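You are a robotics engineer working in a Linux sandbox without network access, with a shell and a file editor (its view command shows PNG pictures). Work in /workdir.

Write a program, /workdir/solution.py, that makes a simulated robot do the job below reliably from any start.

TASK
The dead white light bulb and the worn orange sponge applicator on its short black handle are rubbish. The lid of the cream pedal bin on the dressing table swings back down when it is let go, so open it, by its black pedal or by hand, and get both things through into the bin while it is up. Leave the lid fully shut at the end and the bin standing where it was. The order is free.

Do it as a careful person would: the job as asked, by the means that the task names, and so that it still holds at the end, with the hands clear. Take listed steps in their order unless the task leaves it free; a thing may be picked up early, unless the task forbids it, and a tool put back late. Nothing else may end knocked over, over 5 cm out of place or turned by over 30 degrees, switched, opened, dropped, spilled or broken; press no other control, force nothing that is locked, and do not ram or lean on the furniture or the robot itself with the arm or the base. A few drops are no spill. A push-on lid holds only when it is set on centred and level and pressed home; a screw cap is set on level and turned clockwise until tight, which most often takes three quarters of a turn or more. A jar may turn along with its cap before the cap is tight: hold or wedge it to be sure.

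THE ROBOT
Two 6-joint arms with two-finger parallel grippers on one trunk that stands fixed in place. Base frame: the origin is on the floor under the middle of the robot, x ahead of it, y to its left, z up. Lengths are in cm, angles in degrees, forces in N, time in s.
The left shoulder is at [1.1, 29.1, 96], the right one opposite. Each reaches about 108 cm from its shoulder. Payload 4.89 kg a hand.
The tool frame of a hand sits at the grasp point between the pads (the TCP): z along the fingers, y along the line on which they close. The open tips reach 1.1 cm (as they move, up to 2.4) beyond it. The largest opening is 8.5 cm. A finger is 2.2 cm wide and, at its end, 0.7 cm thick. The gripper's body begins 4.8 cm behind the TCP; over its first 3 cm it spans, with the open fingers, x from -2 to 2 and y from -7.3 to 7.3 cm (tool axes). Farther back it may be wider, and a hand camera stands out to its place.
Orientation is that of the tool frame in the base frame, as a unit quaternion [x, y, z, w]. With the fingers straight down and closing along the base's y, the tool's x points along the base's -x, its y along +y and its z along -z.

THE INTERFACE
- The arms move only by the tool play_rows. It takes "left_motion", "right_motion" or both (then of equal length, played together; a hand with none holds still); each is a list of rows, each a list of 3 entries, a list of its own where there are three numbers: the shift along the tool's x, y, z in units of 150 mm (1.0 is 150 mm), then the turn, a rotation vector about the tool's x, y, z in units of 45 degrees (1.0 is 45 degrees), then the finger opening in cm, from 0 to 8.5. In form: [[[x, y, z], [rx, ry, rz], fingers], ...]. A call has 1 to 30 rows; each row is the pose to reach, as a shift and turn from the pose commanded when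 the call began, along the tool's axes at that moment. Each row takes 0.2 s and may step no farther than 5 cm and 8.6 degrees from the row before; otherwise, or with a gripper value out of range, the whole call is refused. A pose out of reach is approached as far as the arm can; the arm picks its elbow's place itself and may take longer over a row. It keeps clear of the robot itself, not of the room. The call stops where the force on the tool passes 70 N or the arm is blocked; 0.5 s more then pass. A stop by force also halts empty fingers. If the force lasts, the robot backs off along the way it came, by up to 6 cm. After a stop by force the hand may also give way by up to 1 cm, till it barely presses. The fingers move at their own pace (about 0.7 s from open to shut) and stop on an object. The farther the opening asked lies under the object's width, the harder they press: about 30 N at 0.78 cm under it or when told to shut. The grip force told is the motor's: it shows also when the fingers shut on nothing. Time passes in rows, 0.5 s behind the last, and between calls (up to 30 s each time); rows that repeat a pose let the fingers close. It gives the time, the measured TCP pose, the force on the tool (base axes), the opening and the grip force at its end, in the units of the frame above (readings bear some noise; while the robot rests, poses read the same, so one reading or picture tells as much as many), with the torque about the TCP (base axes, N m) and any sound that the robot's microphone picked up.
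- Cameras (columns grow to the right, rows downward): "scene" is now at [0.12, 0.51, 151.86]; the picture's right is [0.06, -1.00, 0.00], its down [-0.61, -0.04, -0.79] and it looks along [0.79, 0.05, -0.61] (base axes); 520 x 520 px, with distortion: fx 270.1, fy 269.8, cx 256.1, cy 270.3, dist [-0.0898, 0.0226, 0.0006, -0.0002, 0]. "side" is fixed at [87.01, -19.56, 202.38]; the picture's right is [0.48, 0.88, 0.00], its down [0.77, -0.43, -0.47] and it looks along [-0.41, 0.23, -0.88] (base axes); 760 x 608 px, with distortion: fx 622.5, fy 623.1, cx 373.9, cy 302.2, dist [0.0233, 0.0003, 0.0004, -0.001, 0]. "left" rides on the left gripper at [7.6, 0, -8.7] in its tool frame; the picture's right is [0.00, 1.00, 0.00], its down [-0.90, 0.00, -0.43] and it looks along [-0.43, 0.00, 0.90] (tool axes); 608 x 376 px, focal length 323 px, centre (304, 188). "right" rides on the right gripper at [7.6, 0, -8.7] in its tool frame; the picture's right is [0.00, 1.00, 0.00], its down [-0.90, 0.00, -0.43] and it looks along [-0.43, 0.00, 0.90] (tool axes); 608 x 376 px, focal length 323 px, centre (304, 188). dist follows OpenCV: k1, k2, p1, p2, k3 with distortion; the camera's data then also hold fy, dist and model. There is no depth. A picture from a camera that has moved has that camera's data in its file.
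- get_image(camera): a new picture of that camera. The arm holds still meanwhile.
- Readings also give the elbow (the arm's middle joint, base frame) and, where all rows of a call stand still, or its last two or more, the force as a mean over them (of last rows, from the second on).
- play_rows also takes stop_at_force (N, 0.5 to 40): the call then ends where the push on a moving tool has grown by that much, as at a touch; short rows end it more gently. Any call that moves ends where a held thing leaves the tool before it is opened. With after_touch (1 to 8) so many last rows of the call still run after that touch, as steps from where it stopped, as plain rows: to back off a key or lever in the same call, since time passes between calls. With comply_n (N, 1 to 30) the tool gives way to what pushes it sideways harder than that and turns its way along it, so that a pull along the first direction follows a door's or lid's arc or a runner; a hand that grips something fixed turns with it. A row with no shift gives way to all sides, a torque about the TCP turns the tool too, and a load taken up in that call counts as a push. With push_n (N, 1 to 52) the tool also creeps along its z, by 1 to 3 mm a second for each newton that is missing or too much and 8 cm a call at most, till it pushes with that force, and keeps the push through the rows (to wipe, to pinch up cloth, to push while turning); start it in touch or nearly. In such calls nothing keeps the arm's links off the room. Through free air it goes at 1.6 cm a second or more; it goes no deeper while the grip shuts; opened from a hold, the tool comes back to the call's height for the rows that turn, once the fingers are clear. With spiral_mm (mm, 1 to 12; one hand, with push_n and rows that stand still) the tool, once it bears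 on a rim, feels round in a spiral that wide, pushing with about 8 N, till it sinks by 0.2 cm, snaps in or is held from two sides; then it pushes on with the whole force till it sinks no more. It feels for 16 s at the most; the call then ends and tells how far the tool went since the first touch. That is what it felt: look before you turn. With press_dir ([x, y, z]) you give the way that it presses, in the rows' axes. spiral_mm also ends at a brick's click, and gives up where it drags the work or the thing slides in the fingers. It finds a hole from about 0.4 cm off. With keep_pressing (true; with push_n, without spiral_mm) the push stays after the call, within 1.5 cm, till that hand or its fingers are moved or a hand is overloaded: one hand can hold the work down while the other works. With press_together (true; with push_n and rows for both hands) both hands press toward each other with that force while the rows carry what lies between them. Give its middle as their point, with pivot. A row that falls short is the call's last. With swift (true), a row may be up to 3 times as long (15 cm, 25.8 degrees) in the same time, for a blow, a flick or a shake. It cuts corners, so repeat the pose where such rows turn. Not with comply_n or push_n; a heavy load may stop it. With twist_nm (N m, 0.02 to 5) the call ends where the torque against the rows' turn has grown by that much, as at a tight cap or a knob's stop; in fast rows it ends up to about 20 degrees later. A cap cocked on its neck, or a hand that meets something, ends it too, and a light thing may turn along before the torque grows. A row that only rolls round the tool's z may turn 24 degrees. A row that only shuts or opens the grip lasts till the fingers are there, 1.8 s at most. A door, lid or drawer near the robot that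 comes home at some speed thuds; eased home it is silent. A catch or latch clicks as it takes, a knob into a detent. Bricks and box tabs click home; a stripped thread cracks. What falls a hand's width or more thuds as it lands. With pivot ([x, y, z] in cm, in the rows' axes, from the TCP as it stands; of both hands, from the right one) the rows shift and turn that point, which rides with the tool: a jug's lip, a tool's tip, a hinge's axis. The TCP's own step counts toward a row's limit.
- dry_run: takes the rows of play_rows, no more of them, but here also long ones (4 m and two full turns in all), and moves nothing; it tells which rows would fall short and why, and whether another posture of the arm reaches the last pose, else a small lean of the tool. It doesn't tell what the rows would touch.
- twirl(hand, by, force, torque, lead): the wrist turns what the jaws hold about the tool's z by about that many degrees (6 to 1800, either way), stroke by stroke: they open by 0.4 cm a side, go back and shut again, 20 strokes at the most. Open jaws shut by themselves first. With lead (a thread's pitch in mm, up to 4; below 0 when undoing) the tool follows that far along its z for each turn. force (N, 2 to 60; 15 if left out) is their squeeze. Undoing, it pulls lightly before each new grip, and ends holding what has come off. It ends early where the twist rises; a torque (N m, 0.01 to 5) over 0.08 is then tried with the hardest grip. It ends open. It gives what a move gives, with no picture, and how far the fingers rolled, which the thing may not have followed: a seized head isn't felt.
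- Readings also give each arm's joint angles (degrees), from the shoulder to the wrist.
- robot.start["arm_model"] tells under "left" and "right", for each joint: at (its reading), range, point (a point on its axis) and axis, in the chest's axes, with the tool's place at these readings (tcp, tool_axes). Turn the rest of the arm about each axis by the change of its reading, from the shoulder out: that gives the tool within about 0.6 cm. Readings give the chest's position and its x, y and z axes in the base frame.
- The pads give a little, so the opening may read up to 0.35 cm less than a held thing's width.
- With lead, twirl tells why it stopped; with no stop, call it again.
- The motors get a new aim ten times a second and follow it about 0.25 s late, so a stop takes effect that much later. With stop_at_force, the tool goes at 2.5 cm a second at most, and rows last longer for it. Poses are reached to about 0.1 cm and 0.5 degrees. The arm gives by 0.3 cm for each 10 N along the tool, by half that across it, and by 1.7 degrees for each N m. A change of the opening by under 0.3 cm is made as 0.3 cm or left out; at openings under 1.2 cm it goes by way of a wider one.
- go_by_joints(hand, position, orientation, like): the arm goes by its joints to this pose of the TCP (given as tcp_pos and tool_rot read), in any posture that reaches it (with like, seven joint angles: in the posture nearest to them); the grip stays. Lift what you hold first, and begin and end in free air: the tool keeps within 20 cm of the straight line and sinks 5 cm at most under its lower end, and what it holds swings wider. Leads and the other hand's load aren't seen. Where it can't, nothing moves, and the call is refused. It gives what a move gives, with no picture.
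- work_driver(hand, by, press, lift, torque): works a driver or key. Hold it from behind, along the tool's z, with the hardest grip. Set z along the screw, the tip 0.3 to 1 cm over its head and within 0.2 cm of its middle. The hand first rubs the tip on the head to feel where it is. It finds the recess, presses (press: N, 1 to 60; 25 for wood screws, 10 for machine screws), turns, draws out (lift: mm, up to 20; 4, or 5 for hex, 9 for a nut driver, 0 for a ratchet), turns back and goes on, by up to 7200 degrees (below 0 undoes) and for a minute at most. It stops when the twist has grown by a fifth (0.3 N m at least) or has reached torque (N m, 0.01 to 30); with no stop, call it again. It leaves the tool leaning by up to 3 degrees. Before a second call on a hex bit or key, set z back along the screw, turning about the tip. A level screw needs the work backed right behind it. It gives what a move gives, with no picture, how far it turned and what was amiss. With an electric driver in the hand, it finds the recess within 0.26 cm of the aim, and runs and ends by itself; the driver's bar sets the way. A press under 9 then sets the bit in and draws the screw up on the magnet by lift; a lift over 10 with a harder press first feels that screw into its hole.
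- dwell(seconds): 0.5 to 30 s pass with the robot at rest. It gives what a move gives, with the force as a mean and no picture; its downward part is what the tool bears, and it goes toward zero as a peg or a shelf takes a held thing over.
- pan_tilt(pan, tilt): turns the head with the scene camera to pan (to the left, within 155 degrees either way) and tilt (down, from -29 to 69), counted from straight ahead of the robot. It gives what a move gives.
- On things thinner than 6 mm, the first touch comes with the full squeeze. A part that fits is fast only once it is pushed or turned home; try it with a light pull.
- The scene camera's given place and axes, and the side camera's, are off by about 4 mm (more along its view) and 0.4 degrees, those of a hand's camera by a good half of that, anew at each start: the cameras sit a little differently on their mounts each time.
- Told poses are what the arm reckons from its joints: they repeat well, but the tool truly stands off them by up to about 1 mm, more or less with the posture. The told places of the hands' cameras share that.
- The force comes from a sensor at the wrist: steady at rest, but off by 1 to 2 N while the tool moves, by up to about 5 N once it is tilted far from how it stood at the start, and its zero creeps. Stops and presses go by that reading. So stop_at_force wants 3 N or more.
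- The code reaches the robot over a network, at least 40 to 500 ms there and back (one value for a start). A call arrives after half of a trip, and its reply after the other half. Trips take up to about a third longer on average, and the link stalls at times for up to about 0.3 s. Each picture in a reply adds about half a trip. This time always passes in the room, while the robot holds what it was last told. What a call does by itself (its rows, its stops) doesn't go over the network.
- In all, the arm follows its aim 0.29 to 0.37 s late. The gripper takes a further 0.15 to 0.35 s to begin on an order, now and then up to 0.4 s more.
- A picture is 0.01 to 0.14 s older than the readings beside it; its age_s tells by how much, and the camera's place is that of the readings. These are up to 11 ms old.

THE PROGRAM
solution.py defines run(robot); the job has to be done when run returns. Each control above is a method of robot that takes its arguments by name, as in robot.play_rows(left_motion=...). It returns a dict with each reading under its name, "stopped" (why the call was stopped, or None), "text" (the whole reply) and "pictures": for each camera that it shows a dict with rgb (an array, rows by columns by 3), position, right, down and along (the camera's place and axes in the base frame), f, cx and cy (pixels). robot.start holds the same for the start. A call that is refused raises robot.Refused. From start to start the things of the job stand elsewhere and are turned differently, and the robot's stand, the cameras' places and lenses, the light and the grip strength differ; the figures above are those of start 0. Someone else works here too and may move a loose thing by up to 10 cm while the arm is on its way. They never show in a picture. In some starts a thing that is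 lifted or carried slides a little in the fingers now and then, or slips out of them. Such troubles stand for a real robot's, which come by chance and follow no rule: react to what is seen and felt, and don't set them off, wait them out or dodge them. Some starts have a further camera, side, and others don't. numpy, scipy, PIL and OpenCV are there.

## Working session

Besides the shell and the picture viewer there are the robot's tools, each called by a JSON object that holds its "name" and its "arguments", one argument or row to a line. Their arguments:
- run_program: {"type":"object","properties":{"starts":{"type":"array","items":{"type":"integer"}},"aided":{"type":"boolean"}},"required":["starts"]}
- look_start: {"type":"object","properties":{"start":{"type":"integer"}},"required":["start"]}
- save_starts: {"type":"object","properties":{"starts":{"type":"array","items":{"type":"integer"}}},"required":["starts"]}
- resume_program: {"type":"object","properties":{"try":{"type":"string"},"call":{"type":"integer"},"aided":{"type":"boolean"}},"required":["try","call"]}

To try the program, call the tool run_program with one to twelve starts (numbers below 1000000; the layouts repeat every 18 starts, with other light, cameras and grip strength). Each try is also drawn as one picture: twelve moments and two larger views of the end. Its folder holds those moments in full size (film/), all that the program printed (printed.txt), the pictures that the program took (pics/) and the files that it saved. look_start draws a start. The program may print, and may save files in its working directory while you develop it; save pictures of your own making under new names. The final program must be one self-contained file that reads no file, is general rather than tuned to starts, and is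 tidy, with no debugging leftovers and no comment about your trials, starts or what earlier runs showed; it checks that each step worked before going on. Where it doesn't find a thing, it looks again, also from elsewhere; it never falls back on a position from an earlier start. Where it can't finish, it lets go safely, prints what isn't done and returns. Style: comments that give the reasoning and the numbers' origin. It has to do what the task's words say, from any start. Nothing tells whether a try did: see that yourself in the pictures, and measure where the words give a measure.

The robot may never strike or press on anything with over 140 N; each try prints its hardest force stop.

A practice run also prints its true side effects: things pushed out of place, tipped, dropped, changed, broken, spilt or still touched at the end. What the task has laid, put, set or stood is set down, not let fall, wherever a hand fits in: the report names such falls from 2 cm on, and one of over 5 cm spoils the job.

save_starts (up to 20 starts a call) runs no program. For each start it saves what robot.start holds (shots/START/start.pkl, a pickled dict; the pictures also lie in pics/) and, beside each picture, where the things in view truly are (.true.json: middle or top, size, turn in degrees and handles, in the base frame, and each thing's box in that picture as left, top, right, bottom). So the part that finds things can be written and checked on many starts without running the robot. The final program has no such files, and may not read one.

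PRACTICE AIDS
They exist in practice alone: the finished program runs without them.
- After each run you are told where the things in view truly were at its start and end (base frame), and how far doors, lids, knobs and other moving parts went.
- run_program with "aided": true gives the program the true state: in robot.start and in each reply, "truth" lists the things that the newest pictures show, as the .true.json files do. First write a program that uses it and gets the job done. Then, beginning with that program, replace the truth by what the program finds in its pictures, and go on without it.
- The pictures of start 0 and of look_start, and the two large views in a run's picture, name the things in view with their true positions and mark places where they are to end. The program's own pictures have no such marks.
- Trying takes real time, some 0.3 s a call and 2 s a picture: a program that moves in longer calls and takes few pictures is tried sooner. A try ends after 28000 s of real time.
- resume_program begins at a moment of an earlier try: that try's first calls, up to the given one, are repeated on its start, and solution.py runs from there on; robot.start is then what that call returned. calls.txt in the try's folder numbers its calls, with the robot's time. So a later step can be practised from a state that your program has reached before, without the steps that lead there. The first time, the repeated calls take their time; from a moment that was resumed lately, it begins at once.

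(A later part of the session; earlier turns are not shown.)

```bash
cd /workdir/dev; cat build.sh; ./build.sh final; wc -l ../solution.py; grep -n dbg ../solution.py; awk 'length>100' ../solution.py; sed -n 1,330p ../solution.py
```

```text
#!/bin/bash
# build.sh dev|final
cd /workdir/dev
if [ "$1" = final ]; then cat p1.py p2.py p3.py p4.py p5.py | grep -v '^ *dbg(' > ../solution.py
else { cat p1.py p2.py p3.py p4.py p5.py; printf '\n\ndef dbg(*a):\n    with open("dbg.txt", "a") as f:\n        print(*a, file=f)\n'; } > ../solution.py; fi
python3 -m pyflakes ../solution.py 2>/dev/null; python3 -c "import ast;ast.parse(open('../solution.py').read())"
1061 ../solution.py
"""Put the dead light bulb and the sponge applicator into the pedal bin.

One hand holds the pedal down. The other picks each thing up, takes it to the bin's mouth and lets
go. Then the pedal is eased up so that the lid settles shut.

Everything is found by laying its known shape over the pictures and scoring the contrast across
its outline, which hardly depends on light or colour cast. Every free move is first checked with
a ball model of the arms. Lengths are in cm, angles in degrees, all in the base frame.
"""
import heapq
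from collections import namedtuple
from functools import partial
from itertools import islice

import cv2
import numpy as np
from scipy.ndimage import maximum_filter
from scipy.spatial.distance import cdist
from scipy.spatial.transform import Rotation

UP = np.array([0.0, 0.0, 1.0])

# Sizes of the table and the bin, measured in calibrated pictures and by touch.
TABLE = 76.0                            # height of the table's top
BIN_RADIUS = 12.6                       # over the dark band at the rim
MOUTH_RADIUS = 11.4                     # inside the liner
FOOT_TOP = TABLE + 2.7                  # upper edge of the dark band at the foot
BAND = TABLE + 34.55                    # middle of the rim's band, which is 0.9 high
RIM = TABLE + 35.0                      # top of the rim, and the height of the hinge and the tab
LID_DOME = 3.0                          # how far the lid bulges
LID_OPEN = 68.0                         # how far the pedal lifts the lid
PEDAL_TOP = TABLE + 4.3
PEDAL_TRAVEL = 3.0
PEDAL = (12.9, 17.9, 4.7, PEDAL_TOP)    # inner radius, outer radius, half width, height
TAB = (12.7, 14.7, 3.7, RIM)

# The pedal and the lid's tab lie towards `front`, the hinge opposite. `centre` has z = 0.
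Bin = namedtuple("Bin", "centre front")


class GiveUp(Exception):
    """A step can't be done; the text says which."""


class Slipped(Exception):
    """The held thing has left the fingers."""


def unit(v):
    v = np.asarray(v, float)
    return v / np.maximum(np.linalg.norm(v, axis=-1, keepdims=True), 1e-9)


def heading(degrees):
    """Level unit vectors at these angles from the base's x."""
    a = np.radians(degrees)
    return np.stack([np.cos(a), np.sin(a), np.zeros_like(a)], -1)


def bearing(v):
    return np.degrees(np.arctan2(v[..., 1], v[..., 0]))


def level(v):
    return v * [1, 1, 0]


def apart(a, b):
    """Level distance."""
    return np.linalg.norm(level(a - b), axis=-1)


def grid(centre, half, step):
    """Level grid of points round `centre`; `half` is one half width, or two for x and y."""
    x, y = (np.arange(-h, h + step / 2, step) for h in np.broadcast_to(half, 2))
    return centre + np.stack(np.meshgrid(x, y, [0.0], indexing="ij"), -1)[:, :, 0]


def combinations(*values):
    """All combinations of the values, as one flat array for each."""
    return [v.ravel() for v in np.meshgrid(*values, indexing="ij")]


# ---------------------------------------------------------------------------------- seeing

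# The open fingers in a hand camera's picture: the left one's outline, in pixels, with a margin.
FINGER_OUTLINE = np.array([[152, 228], [200, 228], [202, 290], [165, 345], [175, 376], [0, 376],
                           [0, 325], [95, 305]])
# The part of the table's plane that a downward hand reaches: its middle and its half widths.
WORKSPACE, WORKSPACE_HALF = np.array([60.0, 0.0, TABLE]), (27, 75)


class View:
    """A picture that is read at points in space. Its values are logarithms of the colours, so a
    difference is a contrast whatever the exposure; they are NaN where nothing can be seen."""

    def __init__(self, picture, from_hand):
        self.picture = picture
        self.position = np.array(picture["position"], float)
        self.axes = np.array([picture[k] for k in ("right", "down", "along")], float)
        # The blur and the offset of 8 keep grain in dark places from counting as contrast.
        self.colours = np.log(cv2.GaussianBlur(picture["rgb"].astype(np.float32), (0, 0), 0.7) + 8)
        if from_hand:
            mask = np.zeros(self.colours.shape[:2], np.uint8)
            for outline in (FINGER_OUTLINE, FINGER_OUTLINE * [-1, 1] + [mask.shape[1], 0]):
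                cv2.fillPoly(mask, [outline.astype(np.int32)], 1)
            self.colours[mask > 0] = np.nan

    def pixels(self, points):
        p = self.picture
        x, y, z = np.moveaxis(((points - self.position) @ self.axes.T).astype(np.float32), -1, 0)
        z = np.maximum(z, 1e-2)
        x, y = np.clip(x / z, -3, 3), np.clip(y / z, -3, 3)
        if "dist" in p:
            k1, k2, p1, p2, k3 = map(float, p["dist"])
            r2 = x * x + y * y
            gain = 1 + r2 * (k1 + r2 * (k2 + r2 * k3))
            x, y = (x * gain + 2 * p1 * x * y + p2 * (r2 + 2 * x * x),
                    y * gain + 2 * p2 * x * y + p1 * (r2 + 2 * y * y))
        # cx and cy count from the picture's corner, OpenCV from the first pixel's middle.
        return (float(p["f"]) * x + float(p["cx"]) - 0.5,
                float(p.get("fy", p["f"])) * y + float(p["cy"]) - 0.5)

    def read(self, points):
        """Log red, green and blue at the points (..., 3)."""
        count = points[..., 0].size
        # cv2.remap wants maps of under 32768 rows and columns.
        u, v = (np.resize(c, (count // 1024 + 1, 1024)) for c in self.pixels(points))
        values = cv2.remap(self.colours, u, v, cv2.INTER_LINEAR, borderValue=(np.nan,) * 3)
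        return values.reshape(-1, 3)[:count].reshape(points.shape)

    def pixel_size(self, points):
        """Width of a pixel at the points' distance, shaped (..., 1)."""
        return np.linalg.norm(points - self.position, axis=-1, keepdims=True) / self.picture["f"]

    def behind_bin(self, points, centre):
        """Whether the bin's body stands between the camera and the points."""
        ray = self.position - points
        # Only the stretch of the ray that runs under the rim can be blocked.
        under_rim = np.clip((RIM - points[..., 2]) / np.maximum(ray[..., 2], 1e-6), 0, 1)
        ray, to_centre = level(ray), level(centre - points)
        nearest = np.clip((ray * to_centre).sum(-1) / ((ray * ray).sum(-1) + 1e-6), 0, under_rim)
        return np.linalg.norm(to_centre - nearest[..., None] * ray, axis=-1) < BIN_RADIUS - 0.2


def vote(contrast, scale):
    """Mean vote (-1 to 1) over the last axis. A contrast of `scale` counts nearly in full and a
    larger one no more, so that a whole faint outline beats part of a strong one. What is out of
    sight votes 0."""
    return np.nan_to_num(np.tanh(contrast / scale)).mean(-1)


def band_score(view, centres):
    """How well the bin's two dark bands show, on the side that faces the camera."""
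    out = heading(bearing(view.position - centres)[..., None] + np.linspace(-60, 60, 13))
    ring = centres[..., None, :] + out * BIN_RADIUS
    # Up and inward is square to a line of sight that comes down from outside.
    across = unit(UP - out)

    def red(height, aside):
        return view.read(ring + height * UP + aside * across)[..., 0]

    rim = np.minimum(red(BAND, 0.8), red(BAND, -0.8)) - red(BAND, 0)
    foot = red(FOOT_TOP, 0.9) - red(FOOT_TOP, -0.2)
    return (vote(rim, 0.3) + vote(foot, 0.4)) / 2


def plate_score(view, plate, centres, fronts):
    """How well the dark pedal, or the dark tab over it, shows against what lies round it."""
    inner, outer, half, height = plate
    centres, fronts = centres[..., None, :], fronts[..., None, :]
    # Rows: radius and sideways place of an edge point, then the same for its outward normal.
    edge = np.array([[outer, s, 1, 0] for s in np.linspace(1 - half, half - 1, 6)]
                    + [[r, s * half, 0, s] for r in np.linspace(inner + 0.5, outer - 0.7, 4)
                       for s in (-1, 1)])
    axes = np.concatenate([fronts, np.cross(UP, fronts)], -2)
    points, normals = centres + height * UP + edge[:, :2] @ axes, edge[:, 2:] @ axes
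    gap = normals * (0.15 + 2 * view.pixel_size(points))
    contrast = (view.read(points + gap) - view.read(points - gap))[..., 0]
    contrast[view.behind_bin(points, centres)] = np.nan
    return vote(contrast, 0.5)


def find_bin(views):
    """The shut bin's place and the way its pedal points, or None."""
    places = grid(level(WORKSPACE), WORKSPACE_HALF, 0.5)
    # Each camera may be off by a grid step, so each votes with its best within that step.
    bands = sum(maximum_filter(band_score(v, places), 3) for v in views)
    centre = places.reshape(-1, 3)[bands.argmax()]
    places = grid(centre, 1.0, 0.25).reshape(-1, 1, 3)
    fronts = heading(np.arange(0, 360, 2.0))[None]
    bands = np.array([band_score(v, places) for v in views])
    pedals = np.mean([[plate_score(v, plate, places, fronts) for v in views]
                      for plate in (PEDAL, TAB)], 0)
    i, j = np.unravel_index((bands + pedals).sum(0).argmax(), pedals.shape[1:])
    # In a clear view the bin scores 0.5 and more on both counts, other places 0.3 at most.
    if min(bands[:, i].max(), pedals[:, i, j].max()) < 0.4:
        return None
    return Bin(places[i, 0], fronts[0, j])


def mouth_brightness(view, bin_):
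    """Log brightness of the cream lid or, with that up, of the black liner, against that of the
    whole picture. It is read on the pedal's side, over which the open lid doesn't lean."""
    mouth = view.read(grid(bin_.centre + 4 * bin_.front + RIM * UP, 4, 1))[..., 0]
    return np.nanmedian(mouth) - np.nanmedian(view.colours[..., 0])


def colour_edge(weights, view, points, normals):
    """Votes for a known change of colour across an outline. The weights on log red, green and
    blue bring the usual change from outside to inside to 1 or more."""
    gap = normals * (0.15 + 1.2 * view.pixel_size(points))
    return np.tanh((view.read(points - gap) - view.read(points + gap)) @ weights)


def any_edge(view, points, normals):
    """Votes for a change of any colour whose direction fits the outline: in the shade the white
    bulb takes on the cloth's colour, now a little lighter and now a little darker."""
    gap = 0.1 + 0.7 * view.pixel_size(points)
    across, along = gap * normals, 1.5 * gap * np.cross(unit(points - view.position), normals)
    a, b, c, d = (view.read(points + i * across + j * along) for i in (-1, 1) for j in (-1, 1))
    step = (((a + b - c - d) / 2) ** 2).sum(-1)
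    skew = (((a - b + c - d) / 3) ** 2).sum(-1)
    # The factor 4 gives no vote to an edge 27 degrees askew, the floor of -0.3 lets edges of random
    # direction cancel out, and 0.04 is about twice the grain.
    return np.maximum((step - 4 * skew) / (step + 4 * skew + 0.04 ** 2), -0.3)


# A thing is a row of balls (distance along its axis, radius), fitted to its outline in close
# pictures. The first ball is its round end: the bulb's globe, the sponge's head. `end_vote` judges
# the outline of that ball and `stem_vote` the rest. When the thing stands, `upright` is the z of
# its axis and `stands` the height of the round end's centre over the table. `shading` is the most
# that the brightness varies across the round end; the sponge's handle may hide part of its head,
# so it has no such limit. `sure` lies midway between the thing's score in close views and the
# score of other things on the table.
Kind = namedtuple("Kind", "name balls end_vote stem_vote upright stands shading sure")
BULB = Kind("light bulb",
            np.array([[0, 2.9], [1.0, 2.65], [2.0, 2.3], [2.9, 1.92], [3.8, 1.62], [4.7, 1.45],
                      [5.6, 1.35], [6.4, 1.35]]),
            any_edge, any_edge, upright=1, stands=2.85, shading=0.2, sure=0.47)
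SPONGE = Kind("sponge applicator", np.array([[0, 1.78], [1.9, 1.45], [3.1, 1.45]]),
              partial(colour_edge, (2, -2, 0)),         # redder than the cloth
              partial(colour_edge, (-1.2, 0, 0)),       # darker than the cloth
              upright=-1, stands=4.4, shading=np.inf, sure=0.65)
Thing = namedtuple("Thing", "kind centre axis score")


def ball_outlines(view, centres, radii, count):
    """Points round each ball's outline as the camera sees it, and their outward normals."""
    ray = unit(centres - view.position)[..., None, :]
    across = unit(np.cross(ray, view.axes[1]))
    turn = heading(np.arange(count) * 360 / count)
    normals = turn[:, :1] * across + turn[:, 1:2] * np.cross(ray, across)
    return centres[..., None, :] + normals * np.reshape(radii, (-1, 1, 1)), normals


def round_end_score(view, kind, centres):
    outlines = ball_outlines(view, centres, kind.balls[0, 1], 16)
    return np.nan_to_num(kind.end_vote(view, *outlines)).mean(-1)


def outline_score(view, kind, centres, axes):
    """Mean vote along the whole outline, for poses (n, 3) of a thing. Hidden parts vote 0."""
    along, radii = kind.balls.T
    balls = centres[..., None, :] + along[:, None] * axes[..., None, :]
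    points, normals = ball_outlines(view, balls, radii, 36)
    # A point is on the outline if its line of sight misses all the other balls.
    rays, to_balls = unit(points - view.position), (balls - view.position)[:, None]
    miss = (to_balls ** 2).sum(-1)[:, None] - (rays @ np.swapaxes(to_balls, -1, -2)) ** 2
    outer = ((miss > radii ** 2) | np.eye(len(radii), dtype=bool)[:, None]).all(-1)
    is_end = (along == 0)[:, None]
    votes = np.zeros(outer.shape)
    for judge, part in ((kind.end_vote, outer & is_end), (kind.stem_vote, outer & ~is_end)):
        votes[part] = np.nan_to_num(judge(view, points[part], normals[part]))
    return (votes.sum(-1) @ radii) / (outer.sum(-1) @ radii)


def fit_thing(views, kind, centre, axes):
    """The best of the poses that have their round end near `centre` and one of these axes."""
    def scores(centres, axes):
        return np.array([outline_score(v, kind, centres, axes) for v in views])

    axis = axes[scores(centre[None], axes).sum(0).argmax()]
    places = grid(centre, 0.6, 0.2).reshape(-1, 3)
    centre = places[scores(places, axis[None]).sum(0).argmax()]
    axis = axes[scores(centre[None], axes).sum(0).argmax()]
    # The camera's mount is off by up to 0.3, so each view may place the thing a little differently.
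    places = grid(centre, 0.3, 0.1).reshape(-1, 3)
    by_view = scores(places, axis[None])
    best = np.maximum(by_view.max(1), 0.01)
    centre = np.average(places[by_view.argmax(1)], 0, best)
    # Clutter has edges in all directions, but isn't plain inside.
    inside = [v.read(ball_outlines(v, centre, kind.balls[0, 1] / 2, 16)[0])[0, :, 0] for v in views]
    busy = np.ma.masked_invalid(inside).std(1).filled(0).max()
    return Thing(kind, centre, axis, best.mean() - max(busy - kind.shading, 0))


def find_things(views, kind, around, half, bin_):
    """Poses that the thing may have on the table near `around`, standing or lying; best first."""
    if not views:
        return []
    first, last = kind.balls[0], kind.balls[-1]
    # Lying, it rests on its round end and on the end of its thinner stem.
    slope = (last[1] - first[1]) / last[0]
    lying = heading(np.arange(0, 360, 5)) * np.sqrt(1 - slope ** 2) + slope * UP
    found = []
    for height, axes in ((kind.stands, kind.upright * UP[None]), (first[1], lying)):
        centres = grid(level(around) + (TABLE + height) * UP, half, 0.4)
        scores = sum(maximum_filter(round_end_score(v, kind, centres), 2) for v in views)
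        peaks = ((scores == maximum_filter(scores, 9)) & (apart(centres, bin_.centre) > BIN_RADIUS)
                 & (np.abs(centres - WORKSPACE)[..., :2] < WORKSPACE_HALF).all(-1))
        best = np.argsort(-scores[peaks])[:16]
        found += [fit_thing(views, kind, centre, axes) for centre in centres[peaks][best]]
    found.sort(key=lambda thing: -thing.score)
    return [thing for i, thing in enumerate(found)
            if all(apart(thing.centre, better.centre) > 2 for better in found[:i])]


def is_standing(thing):
    return abs(thing.axis[2]) > 0.9


def thing_balls(thing):
    """Rows of x, y, z and radius."""
    along, radii = thing.kind.balls.T
    return np.column_stack([thing.centre + along[:, None] * thing.axis, radii])


# ---------------------------------------------------------------------------------- moving
```

```bash
cd /workdir; ls runs | tail -20; grep -E '^(cand|hover)' runs/013_start4/dbg.txt | cut -c1-200 | head -80
```

```text
010_start71
010_start72
010_start73
010_start74
011_start10
011_start13
011_start3
011_start4
011_start6
011_start8
012_start12
012_start13
012_start14
012_start15
012_start5
012_start8
013_start14
013_start3
013_start4
013_start8
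cand light bulb (30, 40) [([57.5, -36.2, 78.9], 1, 0.63), ([57.5, -36.2, 78.9], 1, 0.63), ([76.5, -39.9, 78.9], 0, 0.43)]
cand light bulb 14 [([57.5, -36.3, 78.8], 1, 0.67), ([57.5, -36.3, 78.8], 1, 0.67), ([57.5, -36.3, 78.8], 1, 0.67)]
cand sponge applicator 14 [([56.1, -27.2, 80.4], -1, 0.88), ([56.1, -27.2, 80.4], -1, 0.88), ([56.1, -27.2, 80.4], -1, 0.88)]
hover [ 58.4 -37.2  78.8] 0.11
cand sponge applicator (30, 40) [([56.2, -27.1, 80.4], -1, 0.88), ([57.2, -26.6, 77.8], 0, 0.47), ([40.5, -22.3, 77.8], 0, 0.33)]
cand sponge applicator 14 [([56.2, -27.0, 80.4], -1, 0.9), ([56.2, -27.0, 80.4], -1, 0.9), ([56.2, -27.0, 80.4], -1, 0.9)]
cand light bulb 14 [([63.6, -38.0, 78.8], 1, 0.57), ([63.5, -38.0, 78.9], 0, 0.43), ([46.9, -20.9, 78.9], 0, 0.24)]
hover [ 56.3 -27.   80.4] 0.86
cand light bulb (30, 40) [([63.4, -37.9, 78.8], 1, 0.52), ([63.4, -37.9, 78.8], 1, 0.52), ([75.8, -39.9, 78.9], 0, 0.42)]
cand light bulb 14 [([63.5, -38.0, 78.8], 1, 0.65), ([63.5, -38.0, 78.8], 1, 0.65), ([63.5, -38.0, 78.9], 0, 0.39)]
hover [ 63.8 -38.1  78.8] 0.68
cand light bulb (30, 40) [([74.8, -32.0, 78.9], 0, 0.27), ([74.8, -32.0, 78.9], 0, 0.27), ([76.1, -40.2, 78.8], 1, 0.24)]
cand light bulb (30, 40) [([58.6, 12.9, 78.8], 1, 0.3), ([50.8, 0.7, 78.9], 0, 0.29), ([58.1, 12.5, 78.9], 0, 0.27)]
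cand light bulb (30, 40) [([57.9, -69.1, 78.9], 0, 0.3), ([46.9, -62.4, 78.9], 0, 0.24), ([59.9, -69.3, 78.9], 0, 0.23)]
cand light bulb (30, 40) [([77.2, -40.0, 78.9], 0, 0.45), ([77.2, -40.0, 78.9], 0, 0.45), ([83.1, -68.9, 78.9], 0, 0.34)]
cand light bulb 14 [([74.8, -28.6, 78.9], 0, 0.25), ([76.5, -39.2, 78.9], 0, 0.25), ([76.5, -39.2, 78.9], 0, 0.25)]
cand light bulb 14 [([78.0, -70.0, 78.9], 0, 0.25), ([80.1, -75.1, 78.9], 0, 0.25), ([73.9, -60.8, 78.9], 0, 0.24)]
cand light bulb (30, 40) [([58.3, 14.4, 78.9], 0, 0.32), ([58.3, 14.4, 78.9], 0, 0.32), ([33.1, 2.1, 78.9], 0, 0.29)]
cand light bulb (30, 40) [([34.3, 3.4, 78.9], 0, 0.43), ([63.3, 29.7, 78.9], 0, 0.38), ([46.9, 35.9, 78.9], 0, 0.37)]
cand light bulb 14 [([38.8, 4.2, 78.9], 0, 0.29), ([38.8, 4.2, 78.9], 0, 0.29), ([39.3, 17.5, 78.9], 0, 0.23)]
cand light bulb 14 [([66.9, 39.2, 78.9], 0, 0.37), ([66.9, 39.2, 78.9], 0, 0.37), ([66.8, 39.3, 78.8], 1, 0.36)]
cand light bulb (30, 40) [([72.4, -68.7, 78.9], 0, 0.24), ([72.4, -68.7, 78.9], 0, 0.24), ([80.3, -22.5, 78.9], 0, 0.23)]
cand light bulb (30, 40) [([63.0, 16.2, 78.9], 0, 0.33), ([51.1, 0.6, 78.9], 0, 0.33), ([73.8, -27.8, 78.9], 0, 0.3)]
cand light bulb (30, 40) [([59.9, -69.1, 78.9], 0, 0.3), ([46.7, -62.4, 78.9], 0, 0.28), ([66.4, -69.3, 78.9], 0, 0.27)]
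cand light bulb (30, 40) [([79.4, -41.6, 78.9], 0, 0.24), ([55.4, -67.8, 78.9], 0, 0.23), ([55.4, -67.8, 78.9], 0, 0.23)]
cand light bulb (30, 40) [([46.6, 41.2, 78.9], 0, 0.33), ([39.5, 29.5, 78.9], 0, 0.33), ([46.5, 41.2, 78.9], 0, 0.33)]
cand light bulb 14 [([38.9, 37.3, 78.9], 0, 0.42), ([38.9, 37.3, 78.9], 0, 0.42), ([39.8, 42.5, 78.9], 0, 0.39)]
cand light bulb (30, 40) [([39.3, 30.4, 78.9], 0, 0.43), ([39.3, 29.9, 78.9], 0, 0.43), ([39.3, 29.9, 78.9], 0, 0.43)]
cand light bulb 14 [([39.3, 39.4, 78.9], 0, 0.33), ([46.0, 42.4, 78.9], 0, 0.3), ([39.4, 27.6, 78.9], 0, 0.3)]
cand light bulb 14 [([45.1, 42.3, 78.9], 0, 0.47), ([38.2, 36.6, 78.9], 0, 0.44), ([38.3, 37.1, 78.9], 0, 0.42)]
cand light bulb (30, 40) [([75.5, -40.6, 78.9], 0, 0.44), ([86.1, -25.2, 78.9], 0, 0.3), ([79.8, -23.2, 78.9], 0, 0.29)]
cand light bulb 14 [([75.2, -33.8, 78.9], 0, 0.26), ([82.3, -35.6, 78.9], 0, 0.24), ([79.1, -42.7, 78.9], 0, 0.23)]
cand light bulb (30, 40) [([45.2, -12.0, 78.9], 0, 0.31), ([51.3, 0.0, 78.9], 0, 0.29), ([46.1, -6.1, 78.9], 0, 0.26)]
cand light bulb (30, 40) [([79.4, -24.1, 78.9], 0, 0.34), ([61.7, -74.9, 78.9], 0, 0.29), ([36.6, -45.7, 78.9], 0, 0.25)]
cand light bulb 14 [([80.8, -22.7, 78.9], 0, 0.25), ([82.1, -33.9, 78.9], 0, 0.24), ([82.1, -33.9, 78.9], 0, 0.24)]
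cand light bulb (30, 40) [([75.9, -40.4, 78.9], 0, 0.45), ([79.5, -42.8, 78.9], 0, 0.31), ([79.5, -42.8, 78.9], 0, 0.31)]
cand light bulb 14 [([76.5, -40.9, 78.9], 0, 0.39), ([82.1, -36.4, 78.9], 0, 0.28), ([82.1, -36.4, 78.9], 0, 0.28)]
cand light bulb (30, 40) [([62.3, 16.4, 78.9], 0, 0.33), ([62.3, 16.4, 78.9], 0, 0.33), ([56.1, 21.5, 78.9], 0, 0.3)]
cand light bulb (30, 40) [([62.3, 16.5, 78.9], 0, 0.31), ([62.2, 16.5, 78.9], 0, 0.3), ([46.5, 40.8, 78.9], 0, 0.28)]
cand light bulb (30, 40) [([76.5, -39.6, 78.9], 0, 0.47), ([76.7, -39.5, 78.9], 0, 0.42), ([76.7, -39.7, 78.8], 1, 0.29)]
cand light bulb 14 [([77.5, -39.5, 78.9], 0, 0.3), ([74.7, -46.3, 78.9], 0, 0.24), ([82.3, -35.1, 78.9], 0, 0.24)]
cand light bulb (30, 40) [([62.9, 16.2, 78.9], 0, 0.41), ([62.9, 16.2, 78.9], 0, 0.41), ([77.4, -39.2, 78.9], 0, 0.4)]
cand light bulb 14 [([59.4, 14.1, 78.9], 0, 0.32), ([59.8, 14.7, 78.9], 0, 0.25), ([52.4, 4.3, 78.9], 0, 0.25)]
cand light bulb 14 [([77.9, -39.8, 78.9], 0, 0.32), ([82.4, -35.2, 78.9], 0, 0.27), ([74.6, -46.5, 78.9], 0, 0.25)]
cand light bulb (30, 40) [([79.9, -23.1, 78.9], 0, 0.28), ([80.0, -23.1, 78.9], 0, 0.28), ([71.9, -69.0, 78.9], 0, 0.28)]
cand light bulb (30, 40) [([77.6, -39.6, 78.9], 0, 0.32), ([75.1, -28.4, 78.9], 0, 0.29), ([75.1, -28.4, 78.9], 0, 0.29)]
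cand light bulb (30, 40) [([60.4, 15.1, 78.9], 0, 0.37), ([74.1, -27.4, 78.9], 0, 0.36), ([74.1, -27.4, 78.9], 0, 0.36)]
cand light bulb 14 [([52.5, 5.0, 78.9], 0, 0.22), ([62.8, 16.5, 78.9], 0, 0.22), ([57.1, 24.2, 78.9], 0, 0.21)]
cand light bulb 14 [([75.4, -27.8, 78.9], 0, 0.22), ([78.0, -39.5, 78.9], 0, 0.22), ([80.5, -22.1, 78.9], 0, 0.19)]
cand light bulb (30, 40) [([35.8, 42.8, 78.9], 0, 0.47), ([39.1, 30.5, 78.9], 0, 0.44), ([39.1, 30.6, 78.9], 0, 0.43)]
cand light bulb 14 [([38.2, 36.4, 78.9], 0, 0.47), ([38.2, 36.4, 78.9], 0, 0.47), ([38.2, 37.0, 78.9], 0, 0.46)]
hover [38.2 37.  78.9] -0.04
cand light bulb (30, 40) [([52.0, -0.6, 78.9], 1, 0.29), ([52.0, -0.6, 78.9], 1, 0.29), ([52.0, -0.6, 78.9], 1, 0.29)]
cand light bulb (30, 40) [([76.8, -39.8, 78.9], 0, 0.35), ([50.9, 0.5, 78.9], 0, 0.29), ([34.5, -35.1, 78.9], 0, 0.27)]
cand light bulb 14 [([75.0, -31.0, 78.9], 0, 0.27), ([75.3, -33.8, 78.9], 0, 0.25), ([79.1, -42.5, 78.9], 0, 0.23)]
cand light bulb (30, 40) [([79.5, -23.4, 78.9], 0, 0.35), ([79.5, -23.4, 78.9], 0, 0.35), ([46.3, -63.1, 78.9], 0, 0.32)]
cand light bulb 14 [([75.0, -28.2, 78.9], 0, 0.22), ([75.0, -28.2, 78.9], 0, 0.22), ([76.8, -16.7, 78.9], 0, 0.2)]
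cand light bulb (30, 40) [([85.5, -40.1, 78.9], 0, 0.3), ([85.5, -40.1, 78.9], 0, 0.3), ([67.2, -70.6, 78.9], 0, 0.28)]
cand light bulb (30, 40) [([40.1, 22.4, 78.9], 0, 0.31), ([40.2, 2.4, 78.9], 0, 0.3), ([40.3, -10.3, 78.9], 0, 0.29)]
cand light bulb (30, 40) [([39.0, 30.1, 78.9], 0, 0.41), ([39.4, 23.3, 78.9], 0, 0.37), ([39.3, 23.1, 78.9], 0, 0.36)]
cand light bulb 14 [([39.4, 20.0, 78.9], 0, 0.33), ([39.7, 36.8, 78.9], 0, 0.29), ([46.4, 42.3, 78.9], 0, 0.28)]
cand light bulb 14 [([39.2, 30.6, 78.9], 0, 0.31), ([39.8, 24.6, 78.9], 0, 0.27), ([39.7, 35.0, 78.9], 0, 0.25)]
```

```bash
cd /workdir; sed -n 330,720p solution.py
```

```text
# The columns of `axes` are the tool's x, y and z. Both fields may hold a whole array of poses.
Pose = namedtuple("Pose", "position axes")

OPEN, SHUT = 8.5, 0.0
EMPTY = 1.0             # fingers that close further hold nothing: the thinnest part is 2.6 wide
LET_GO = 2.5            # how far the fingers open to drop a thing; more would need more room
MARGIN = 2.5            # kept from all obstacles: several times the error of the pictures
TOUCH = 6.0             # N; safely over the 1 to 2 N that the sensor is off by in motion
FELL_SHORT = "the arm fell short"

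# Link lengths from robot.start["arm_model"]. The upper arm and the tool's axis run SIDE_STEP
# inboard of the plane in which the forearm swings.
UPPER_ARM, FOREARM, SIDE_STEP, WRIST_LINK, TOOL_LENGTH = 42.5, 39.2, 13.4, 10.0, 24.2
# Balls (x, y, z, radius; tool frame) round the knuckles, the gripper's body, its connector, the
# camera with its bracket, and the last wrist joint.
HAND_BALLS = np.array([[0, 5.2, -5, 2.3], [0, -5.2, -5, 2.3], [0, 5, -8, 2.5], [0, -5, -8, 2.5],
                       [0, 0, -8, 4], [-3, 0, -12, 3], [8, 0, -10, 3], [5, 0, -12, 2.5],
                       *[[0, 0, z, 4.5] for z in (-12, -16, -20, -23, -26)]])
NO_BALLS = np.zeros((0, 4))


def tool_axes(z, x):
    """The tool's axes with the fingers along z and the camera's side as near to x as can be."""
    z, x = np.broadcast_arrays(unit(z), x)
    y = unit(np.cross(z, x))
    return np.stack([np.cross(y, z), y, z], -1)


def leaning(tilt, towards):
    """The tool's z when it points down with the wrist leaning by `tilt` to a level direction."""
    tilt = np.radians(tilt)[..., None]
    return -UP * np.cos(tilt) - towards * np.sin(tilt)


def backed_off(pose, distance):
    return Pose(pose.position - np.asarray(distance)[..., None] * pose.axes[..., 2], pose.axes)


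def placed(pose, points):
    """Points (k, 3) of the tool frame in the base frame, shaped (..., k, 3)."""
    return pose.position[..., None, :] + points @ np.swapaxes(pose.axes, -1, -2)


def at(poses, index):
    return Pose(poses.position[index], poses.axes[index])


def bin_distance(points, bin_, lid_up):
    """Distance from the points to the bin's wall, lid and tab."""
    points = points - bin_.centre
    radius, over = np.hypot(points[..., 0], points[..., 1]), np.maximum(points[..., 2] - RIM, 0)
    # The inside is free only while the lid is up.
    aside = np.maximum(radius - BIN_RADIUS, MOUTH_RADIUS - radius if lid_up else 0)
    wall = np.hypot(np.maximum(aside, 0), over)
    angle = np.radians(LID_OPEN if lid_up else 0)
    to_tab = bin_.front * np.cos(angle) + UP * np.sin(angle)
    sideways = np.cross(UP, bin_.front)
    lid_centre = RIM * UP + BIN_RADIUS * (to_tab - bin_.front)
    lid_axes = np.stack([to_tab, sideways, np.cross(to_tab, sideways)], 1)
    u, v, w = np.moveaxis((points - lid_centre) @ lid_axes, -1, 0)
    lid = np.hypot(np.maximum(np.hypot(u, v) - BIN_RADIUS, 0),
                   np.maximum(np.abs(w - LID_DOME / 2) - LID_DOME / 2, 0))
    tab = np.hypot(np.hypot(np.maximum(np.abs(u - TAB[0]) - (TAB[1] - TAB[0]), 0),
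                            np.maximum(np.abs(v) - TAB[2], 0)), w)
    return np.minimum(np.minimum(wall, lid), tab)


class Arm:
    """One arm: its readings, its ball model and its straight moves."""

    def __init__(self, robot, hand, readings):
        self.robot, self.hand, self.readings = robot, hand, readings
        self.outward = 1 if hand == "left" else -1
        self.base = np.add(readings["chest position"], readings["arm_model"][hand]["point"][0])
        self.home = self.pose
        self.opening = OPEN                 # as last commanded
        self.load = NO_BALLS                # balls round what the hand holds, in the tool frame

    @property
    def pose(self):
        return Pose(np.array(self.readings[f"{self.hand}_tcp_pos"]),
                    Rotation.from_quat(self.readings[f"{self.hand}_tool_rot"]).as_matrix())

    @property
    def width(self):
        return self.readings[f"{self.hand}_grip_width"]

    @property
    def upward_force(self):
        return self.readings[f"{self.hand}_ft_force"][2]

    def wrist(self, position, z):
        """For the TCP's place and the fingers' direction: the wrist's centre, the normal of the
        forearm's plane towards the robot's middle, and the direction of the link into the wrist."""
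        centre = position - TOOL_LENGTH * z
        span = apart(centre, self.base)
        swing = np.degrees(np.arcsin(np.minimum(SIDE_STEP / span, 1)))
        inboard = heading(bearing(centre - self.base) + self.outward * (swing - 90))
        return centre, inboard, unit(self.outward * np.cross(inboard, z))

    def roll(self, pose):
        """The last joint's angle: 0 with the camera on the side of the link into the wrist."""
        link = self.wrist(pose.position, pose.axes[..., 2])[2]
        return np.degrees(np.arctan2((link * pose.axes[..., 1]).sum(-1),
                                     -(link * pose.axes[..., 0]).sum(-1)))

    def between(self, a, b, shares):
        """Poses on the straight move from a to b. The last joint turns evenly, so the move never
        takes a short way round that would cross that joint's stop."""
        shares = np.asarray(shares)[:, None]
        position = a.position + shares * (b.position - a.position)
        z = unit(a.axes[:, 2] + shares * (b.axes[:, 2] - a.axes[:, 2]))
        roll = np.radians(self.roll(a) + shares * (self.roll(b) - self.roll(a)))
        link = self.wrist(position, z)[2]
        return Pose(position, tool_axes(z, -link * np.cos(roll) - np.cross(z, link) * np.sin(roll)))

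    def path(self, a, b, length, angle):
        """The move from a (left out) to b, in steps of at most that length and angle."""
        turns = Rotation.from_matrix(self.between(a, b, np.linspace(0, 1, 11)).axes)
        steps = max(np.linalg.norm(b.position - a.position) / length,
                    10 * np.degrees((turns[:-1].inv() * turns[1:]).magnitude().max()) / angle)
        return self.between(a, b, np.linspace(0, 1, int(steps) + 2)[1:])

    def balls(self, pose, opening):
        """Centres (..., k, 3) and radii (k) of balls round the arm, and the reach that is left
        over; that is -inf where a joint would be near its limits."""
        z = pose.axes[..., 2]
        wrist, inboard, link = self.wrist(pose.position, z)
        knee = wrist - WRIST_LINK * link
        forearm_end = knee - SIDE_STEP * inboard
        reach = np.linalg.norm(forearm_end - self.base, axis=-1)
        cosine = (UPPER_ARM ** 2 + reach ** 2 - FOREARM ** 2) / (2 * UPPER_ARM * reach)
        line = unit(forearm_end - self.base)
        lift = np.arccos(np.clip(cosine, -1, 1))[..., None]
        elbow = self.base + UPPER_ARM * (line * np.cos(lift)
                                         + self.outward * np.cross(inboard, line) * np.sin(lift))
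        # Not folded up, 30 degrees off the wrist's singularity and 10 off the last joint's stop.
        easy = ((reach > 20) & (apart(wrist, self.base) > SIDE_STEP + 5)
                & (np.abs((inboard * z).sum(-1)) < 0.87) & (np.abs(self.roll(pose)) < 165))
        spare = np.where(easy, UPPER_ARM + FOREARM - reach, -np.inf)

        pad = opening / 2 + 0.4
        fingers = [[0, s * (pad + out), depth, r] for s in (-1, 1)
                   for out, depth, r in ((0, 1, 1.2), (0.5, -1.5, 1.7))]
        hand = np.vstack([fingers, HAND_BALLS, self.load])
        # The joints' housings stand out 6.5 past their centres.
        links = np.concatenate([np.linspace(a, b, n, axis=-2) for a, b, n in (
            (wrist, knee - 2 * link, 4), (knee, forearm_end - 2 * inboard, 5),
            (forearm_end, elbow, 10), (elbow, elbow + (SIDE_STEP + 3) * inboard, 4),
            (elbow + SIDE_STEP * inboard, self.base + SIDE_STEP * inboard, 8))], -2)
        return (np.concatenate([placed(pose, hand[:, :3]), links], -2),
                np.append(hand[:, 3], np.full(links.shape[-2], 4.6)), spare)

    def play(self, shifts, turns, **options):
        # Rows count in units of 15 cm and of 45 degrees.
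        motion = [[(shift / 15).tolist(), (turn / 45).tolist(), self.opening]
                  for shift, turn in zip(shifts, turns)]
        self.readings.update(self.robot.play_rows(**{f"{self.hand}_motion": motion}, **options))
        return self.readings["stopped"]

    def grip(self, opening):
        self.opening = float(opening)
        self.play(np.zeros((1, 3)), np.zeros((1, 3)))

    def move(self, goal, step=3.5, **options):
        """Moves straight to the goal, `step` a row; gives why it was stopped, or None. Rows count
        from the commanded pose, so a push that the hand exerts is kept on top."""
        origin = self.pose
        path = self.path(origin, goal, step, 7.5)       # under the limit of 8.6 degrees a row
        # Calls of up to 23 rows keep the rotation vectors under half a turn.
        for rows in np.array_split(np.arange(len(path.position)), len(path.position) // 24 + 1):
            shifts = (path.position[rows] - origin.position) @ origin.axes
            turns = Rotation.from_matrix(origin.axes.T @ path.axes[rows]).as_rotvec(degrees=True)
            stopped = self.play(shifts, turns, **options)
            if len(self.load):
                if stopped:
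                    self.grip(SHUT)     # a stop may have caught emptied fingers still on their way
                if self.width < EMPTY:
                    self.load = NO_BALLS
                    raise Slipped("the held thing slipped out of the fingers")
            if stopped:
                return stopped
            origin = at(path, rows[-1])
            if np.linalg.norm(self.pose.position - origin.position) > 1:
                return FELL_SHORT
        return None

    def lower(self, distance, step, **options):
        pose = self.pose
        return self.move(Pose(pose.position - distance * UP, pose.axes), step, **options)

    def look(self):
        return View(self.robot.get_image(camera=self.hand)["pictures"][self.hand], True)


class Planner:
    """Chooses poses and ways that keep an arm off the bin, the other arm and known things."""

    def __init__(self, arms, bin_):
        self.arms, self.bin = arms, bin_
        self.lid_up = False
        self.bystander = NO_BALLS           # balls round a thing that isn't being picked up

    def clearance(self, arm, pose, opening=None, spare_reach=-0.5):
        """The smallest gap at each pose. An arm may begin at full stretch, hence the default."""
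        centres, radii, spare = arm.balls(pose, arm.width if opening is None else opening)
        gaps = (bin_distance(centres, self.bin, self.lid_up) - radii).min(-1)
        gaps[spare < spare_reach] = -np.inf
        other, = (a for a in self.arms if a is not arm)
        obstacles = np.vstack([np.column_stack(other.balls(other.pose, other.width)[:2]),
                               self.bystander])
        free = gaps > 0
        distance = (cdist(centres[free].reshape(-1, 3), obstacles[:, :3]) - obstacles[:, 3]).min(-1)
        gaps[free] = np.minimum(gaps[free], (distance.reshape(-1, len(radii)) - radii).min(-1))
        return gaps

    def clear_poses(self, arm, poses, cost, run_up=0.0, opening=None, margin=MARGIN):
        """Yields, cheapest first, each pose that is clear, as is a straight run up to it along
        the fingers, together with the pose at which that run begins."""
        run_up = np.broadcast_to(run_up, cost.shape)
        for batch in np.array_split(np.argsort(cost, kind="stable"), len(cost) // 500 + 1):
            for share in np.linspace(0, 1, int(run_up.max(initial=0) / 2) + 1):
                if len(batch):
                    on_the_way = backed_off(at(poses, batch), share * run_up[batch])
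                    batch = batch[self.clearance(arm, on_the_way, opening, 1) >= margin]
            for i in batch:
                yield at(poses, i), backed_off(at(poses, i), run_up[i])

    def waypoints(self, arm, ends):
        """A move's two ends, followed by clear poses over them and round the bin."""
        angle, radius = combinations(np.arange(0, 360, 20), [12, 18, 24, 34])
        round_bin = self.bin.centre + heading(angle) * radius[:, None]
        spots = np.vstack([level(ends.position), round_bin])
        heights = np.append(ends.position[:, 2], RIM + np.array([7, 14, 24]))
        # Clutter isn't modelled, so the way goes no farther ahead and no lower than its ends.
        spots = spots[spots[:, 0] <= ends.position[:, 0].max()]
        heights = heights[heights >= ends.position[:, 2].min()]
        spot, height, end = combinations(np.arange(len(spots)), heights, [0, 1])
        poses = Pose(spots[spot] + height[:, None] * UP, ends.axes[end])
        clear = at(poses, self.clearance(arm, poses, spare_reach=1) >= MARGIN)
        return Pose(*map(np.concatenate, zip(ends, clear)))

    def way(self, arm, goal):
        """Poses to pass through to the goal, or None. This is an A* search that tests a straight
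        move only when it is the most promising one left."""
        ends = Pose(*map(np.stack, zip(arm.pose, goal)))
        at_ends = np.maximum(self.clearance(arm, ends), -1)
        if at_ends[1] < 0:
            return None

        def is_clear(path):
            # An end may lie close to something; from there the gap has to grow by 1 in 10.
            asked = (at_ends - 0.3 + cdist(path.position, ends.position) / 10).min(1)
            return (self.clearance(arm, path) >= np.minimum(asked, MARGIN)).all()

        poses = self.waypoints(arm, ends)
        x, _, z = poses.position.T
        # A load should travel low, and over the table. That surely reaches as near to the robot as
        # the bin's wall and the place where the move begins.
        overhang = np.maximum(min(x[0], self.bin.centre[0] - BIN_RADIUS) - x, 0)
        risk = 1 + bool(len(arm.load)) * ((z - z.min()) / 15 + overhang)
        lengths = cdist(poses.position, poses.position)
        # A halt at a waypoint takes as long as 10 cm of the way.
        costs = lengths * (risk[:, None] + risk) / 2 + 10
        ways, queue, tests = {}, [(0.0, 0.0, 0, None)], 0
        while queue and tests < 3000:
            _, cost, node, parent = heapq.heappop(queue)
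            if node in ways:
                continue
            if parent is not None:
                tests += 1
                if not is_clear(arm.path(at(poses, parent), at(poses, node), 1.5, 5)):
                    continue
            ways[node] = [] if parent is None else ways[parent] + [at(poses, node)]
            if node == 1:
                return ways[node]
            for other, total in enumerate(cost + costs[node]):
                least_left = lengths[other, 1] + 10 * (other != 1)
                heapq.heappush(queue, (total + least_left, total, other, node))
        return None


# ---------------------------------------------------------------------------------- the job

PRESS_RADIUS = 17.2     # the pedal's outer end, where it is lightest and the bin's wall farthest
PRESS_REACH = 2.7       # how far the lowest edge of the shut, leaning fingers lies under the TCP
PRESSING = 3.0          # N; the pedal pushes back with 6 or more, the sensor's zero creeps by 1
PAD_REACH = 2.3         # how far the nearly shut pads reach past the TCP
BULB_TOP = TABLE + 10.5
HOVER = BULB_TOP + 4.5  # the TCP's height at which the fingertips pass over a standing bulb
CAMERA_AT = np.array([7.6, 0, -8.7])    # in the tool frame
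CAMERA_PITCH = 25.5     # between its line of sight and the fingers

# How a thing is taken: the pose, the pose above it, the thing's width there and the opening.
Grasp = namedtuple("Grasp", "pose hover width opening")


def holds(thing):
    """Where a thing can be taken, the best first: the TCP's place, the width between the pads and
    the angle from the thing's axis to the tool's x."""
    round_end, stem_end = thing_balls(thing)[[0, -1]]

    def low(point):
        # The pads go well past the widest place, but stay 0.4 over the table.
        return level(point[:3]) + max(point[2] - 0.8, TABLE + PAD_REACH + 0.4) * UP

    if thing.kind is BULB and is_standing(thing):
        # Too tall to be taken by its globe; from here the pads cover its cap.
        yield level(stem_end[:3]) + (BULB_TOP - 0.25) * UP, 2 * stem_end[3], 0
        return
    yield low(round_end), 2 * round_end[3], 0
    if not is_standing(thing):
        yield low(stem_end), 2 * stem_end[3], 0
        length = thing.kind.balls[-1].sum() + round_end[3]
        if length < OPEN - 1.5:
            yield low(thing.centre + (length / 2 - round_end[3]) * thing.axis), length, 90


def grasp_poses(thing, point, angle, opening, bin_):
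    """Ways to set the hand at the point, upright or leaning away from the bin, and their costs."""
    if is_standing(thing):
        yaws, askews = np.arange(0, 360, 15), [0]
    else:
        yaws = bearing(thing.axis) + angle + np.array([0, 180])
        # Fingers that shut askew across a thing turn it square to them.
        askews = [0] if angle else np.arange(-45, 46, 15)
    yaw, askew, tilt = combinations(yaws, askews, [0, 12, 24, 36])
    axes = tool_axes(leaning(tilt, unit(level(point - bin_.centre))), heading(yaw + askew))
    # Best is upright, with the camera towards the robot and so away from the clutter.
    cost = np.abs((yaw + askew) % 360 - 180) + 5 * tilt + 8 * np.abs(askew)
    # The lowest corner of a fingertip, 2.2 wide and 0.7 thick, has to stay over the table.
    dip = np.abs(axes[:, 2]) @ [1.1, opening / 2 + 0.7, PAD_REACH]
    lifted = point + np.maximum(TABLE + 0.2 + dip - point[2], 0)[:, None] * UP
    fit = lifted[:, 2] < point[2] + 0.5
    return Pose(lifted[fit], axes[fit]), cost[fit]


class Job:
    """The presser is the arm that works the pedal, the picker the one that carries the rubbish."""

    def __init__(self, robot):
        self.robot = robot
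        self.readings = dict(robot.start)
        self.arms = [Arm(robot, hand, self.readings) for hand in ("left", "right")]
        self.planner = self.presser = self.picker = None
        self.rubbish = [BULB, SPONGE]   # still to go in; the taller one first, to clear the way
        self.view_turn = 0              # of the directions from which things are looked for
        self.grasp = None               # the latest
        self.tab_score = None           # of the shut lid, seen from the presser
        self.pedal_rest = None          # the TCP's height at first touch, while the pedal is held
        self.unloaded = None            # the presser's upward force before that touch
        self.seated = None              # the pedal's force once it is against its stop

    def do(self):
        bin_ = self.locate_bin()
        self.planner = Planner(self.arms, bin_)
        # The pedal is for the left hand unless it points clearly to the right.
        self.presser, self.picker = self.arms if bin_.front[1] > -0.25 else self.arms[::-1]
        self.leave_lid()
        self.open_lid()
        # A thing may be moved, be missed or slip. Each further round looks from other sides.
        for turn in (0, 20, -20, 40, -40, 0):
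            self.view_turn = turn
            for kind in list(self.rubbish):
                if self.throw_away(kind):
                    self.rubbish.remove(kind)

    def go(self, arm, goal):
        """A free move; gives False if there is no clear way or the arm can't get there."""
        # A stop of either hand takes the push off both, and then the lid would sag.
        if self.planner.lid_up and self.pedal_force() < self.seated - PRESSING:
            self.seat_pedal()
        way = self.planner.way(arm, goal)
        for pose in way or ():
            stopped = arm.move(pose)
            if stopped == FELL_SHORT:
                return False
            if stopped:
                raise GiveUp(f"the {arm.hand} hand met something on its way ({stopped})")
        return way is not None

    def go_to_best(self, arm, poses, cost, **options):
        """Goes to where the run up to the cheapest clear pose begins; gives that pose, or None."""
        for pose, before in islice(self.planner.clear_poses(arm, poses, cost, **options), 3):
            if self.go(arm, before):
                return pose
        return None

    def scene(self):
        return View(self.robot.get_image(camera="scene")["pictures"]["scene"], False)
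```

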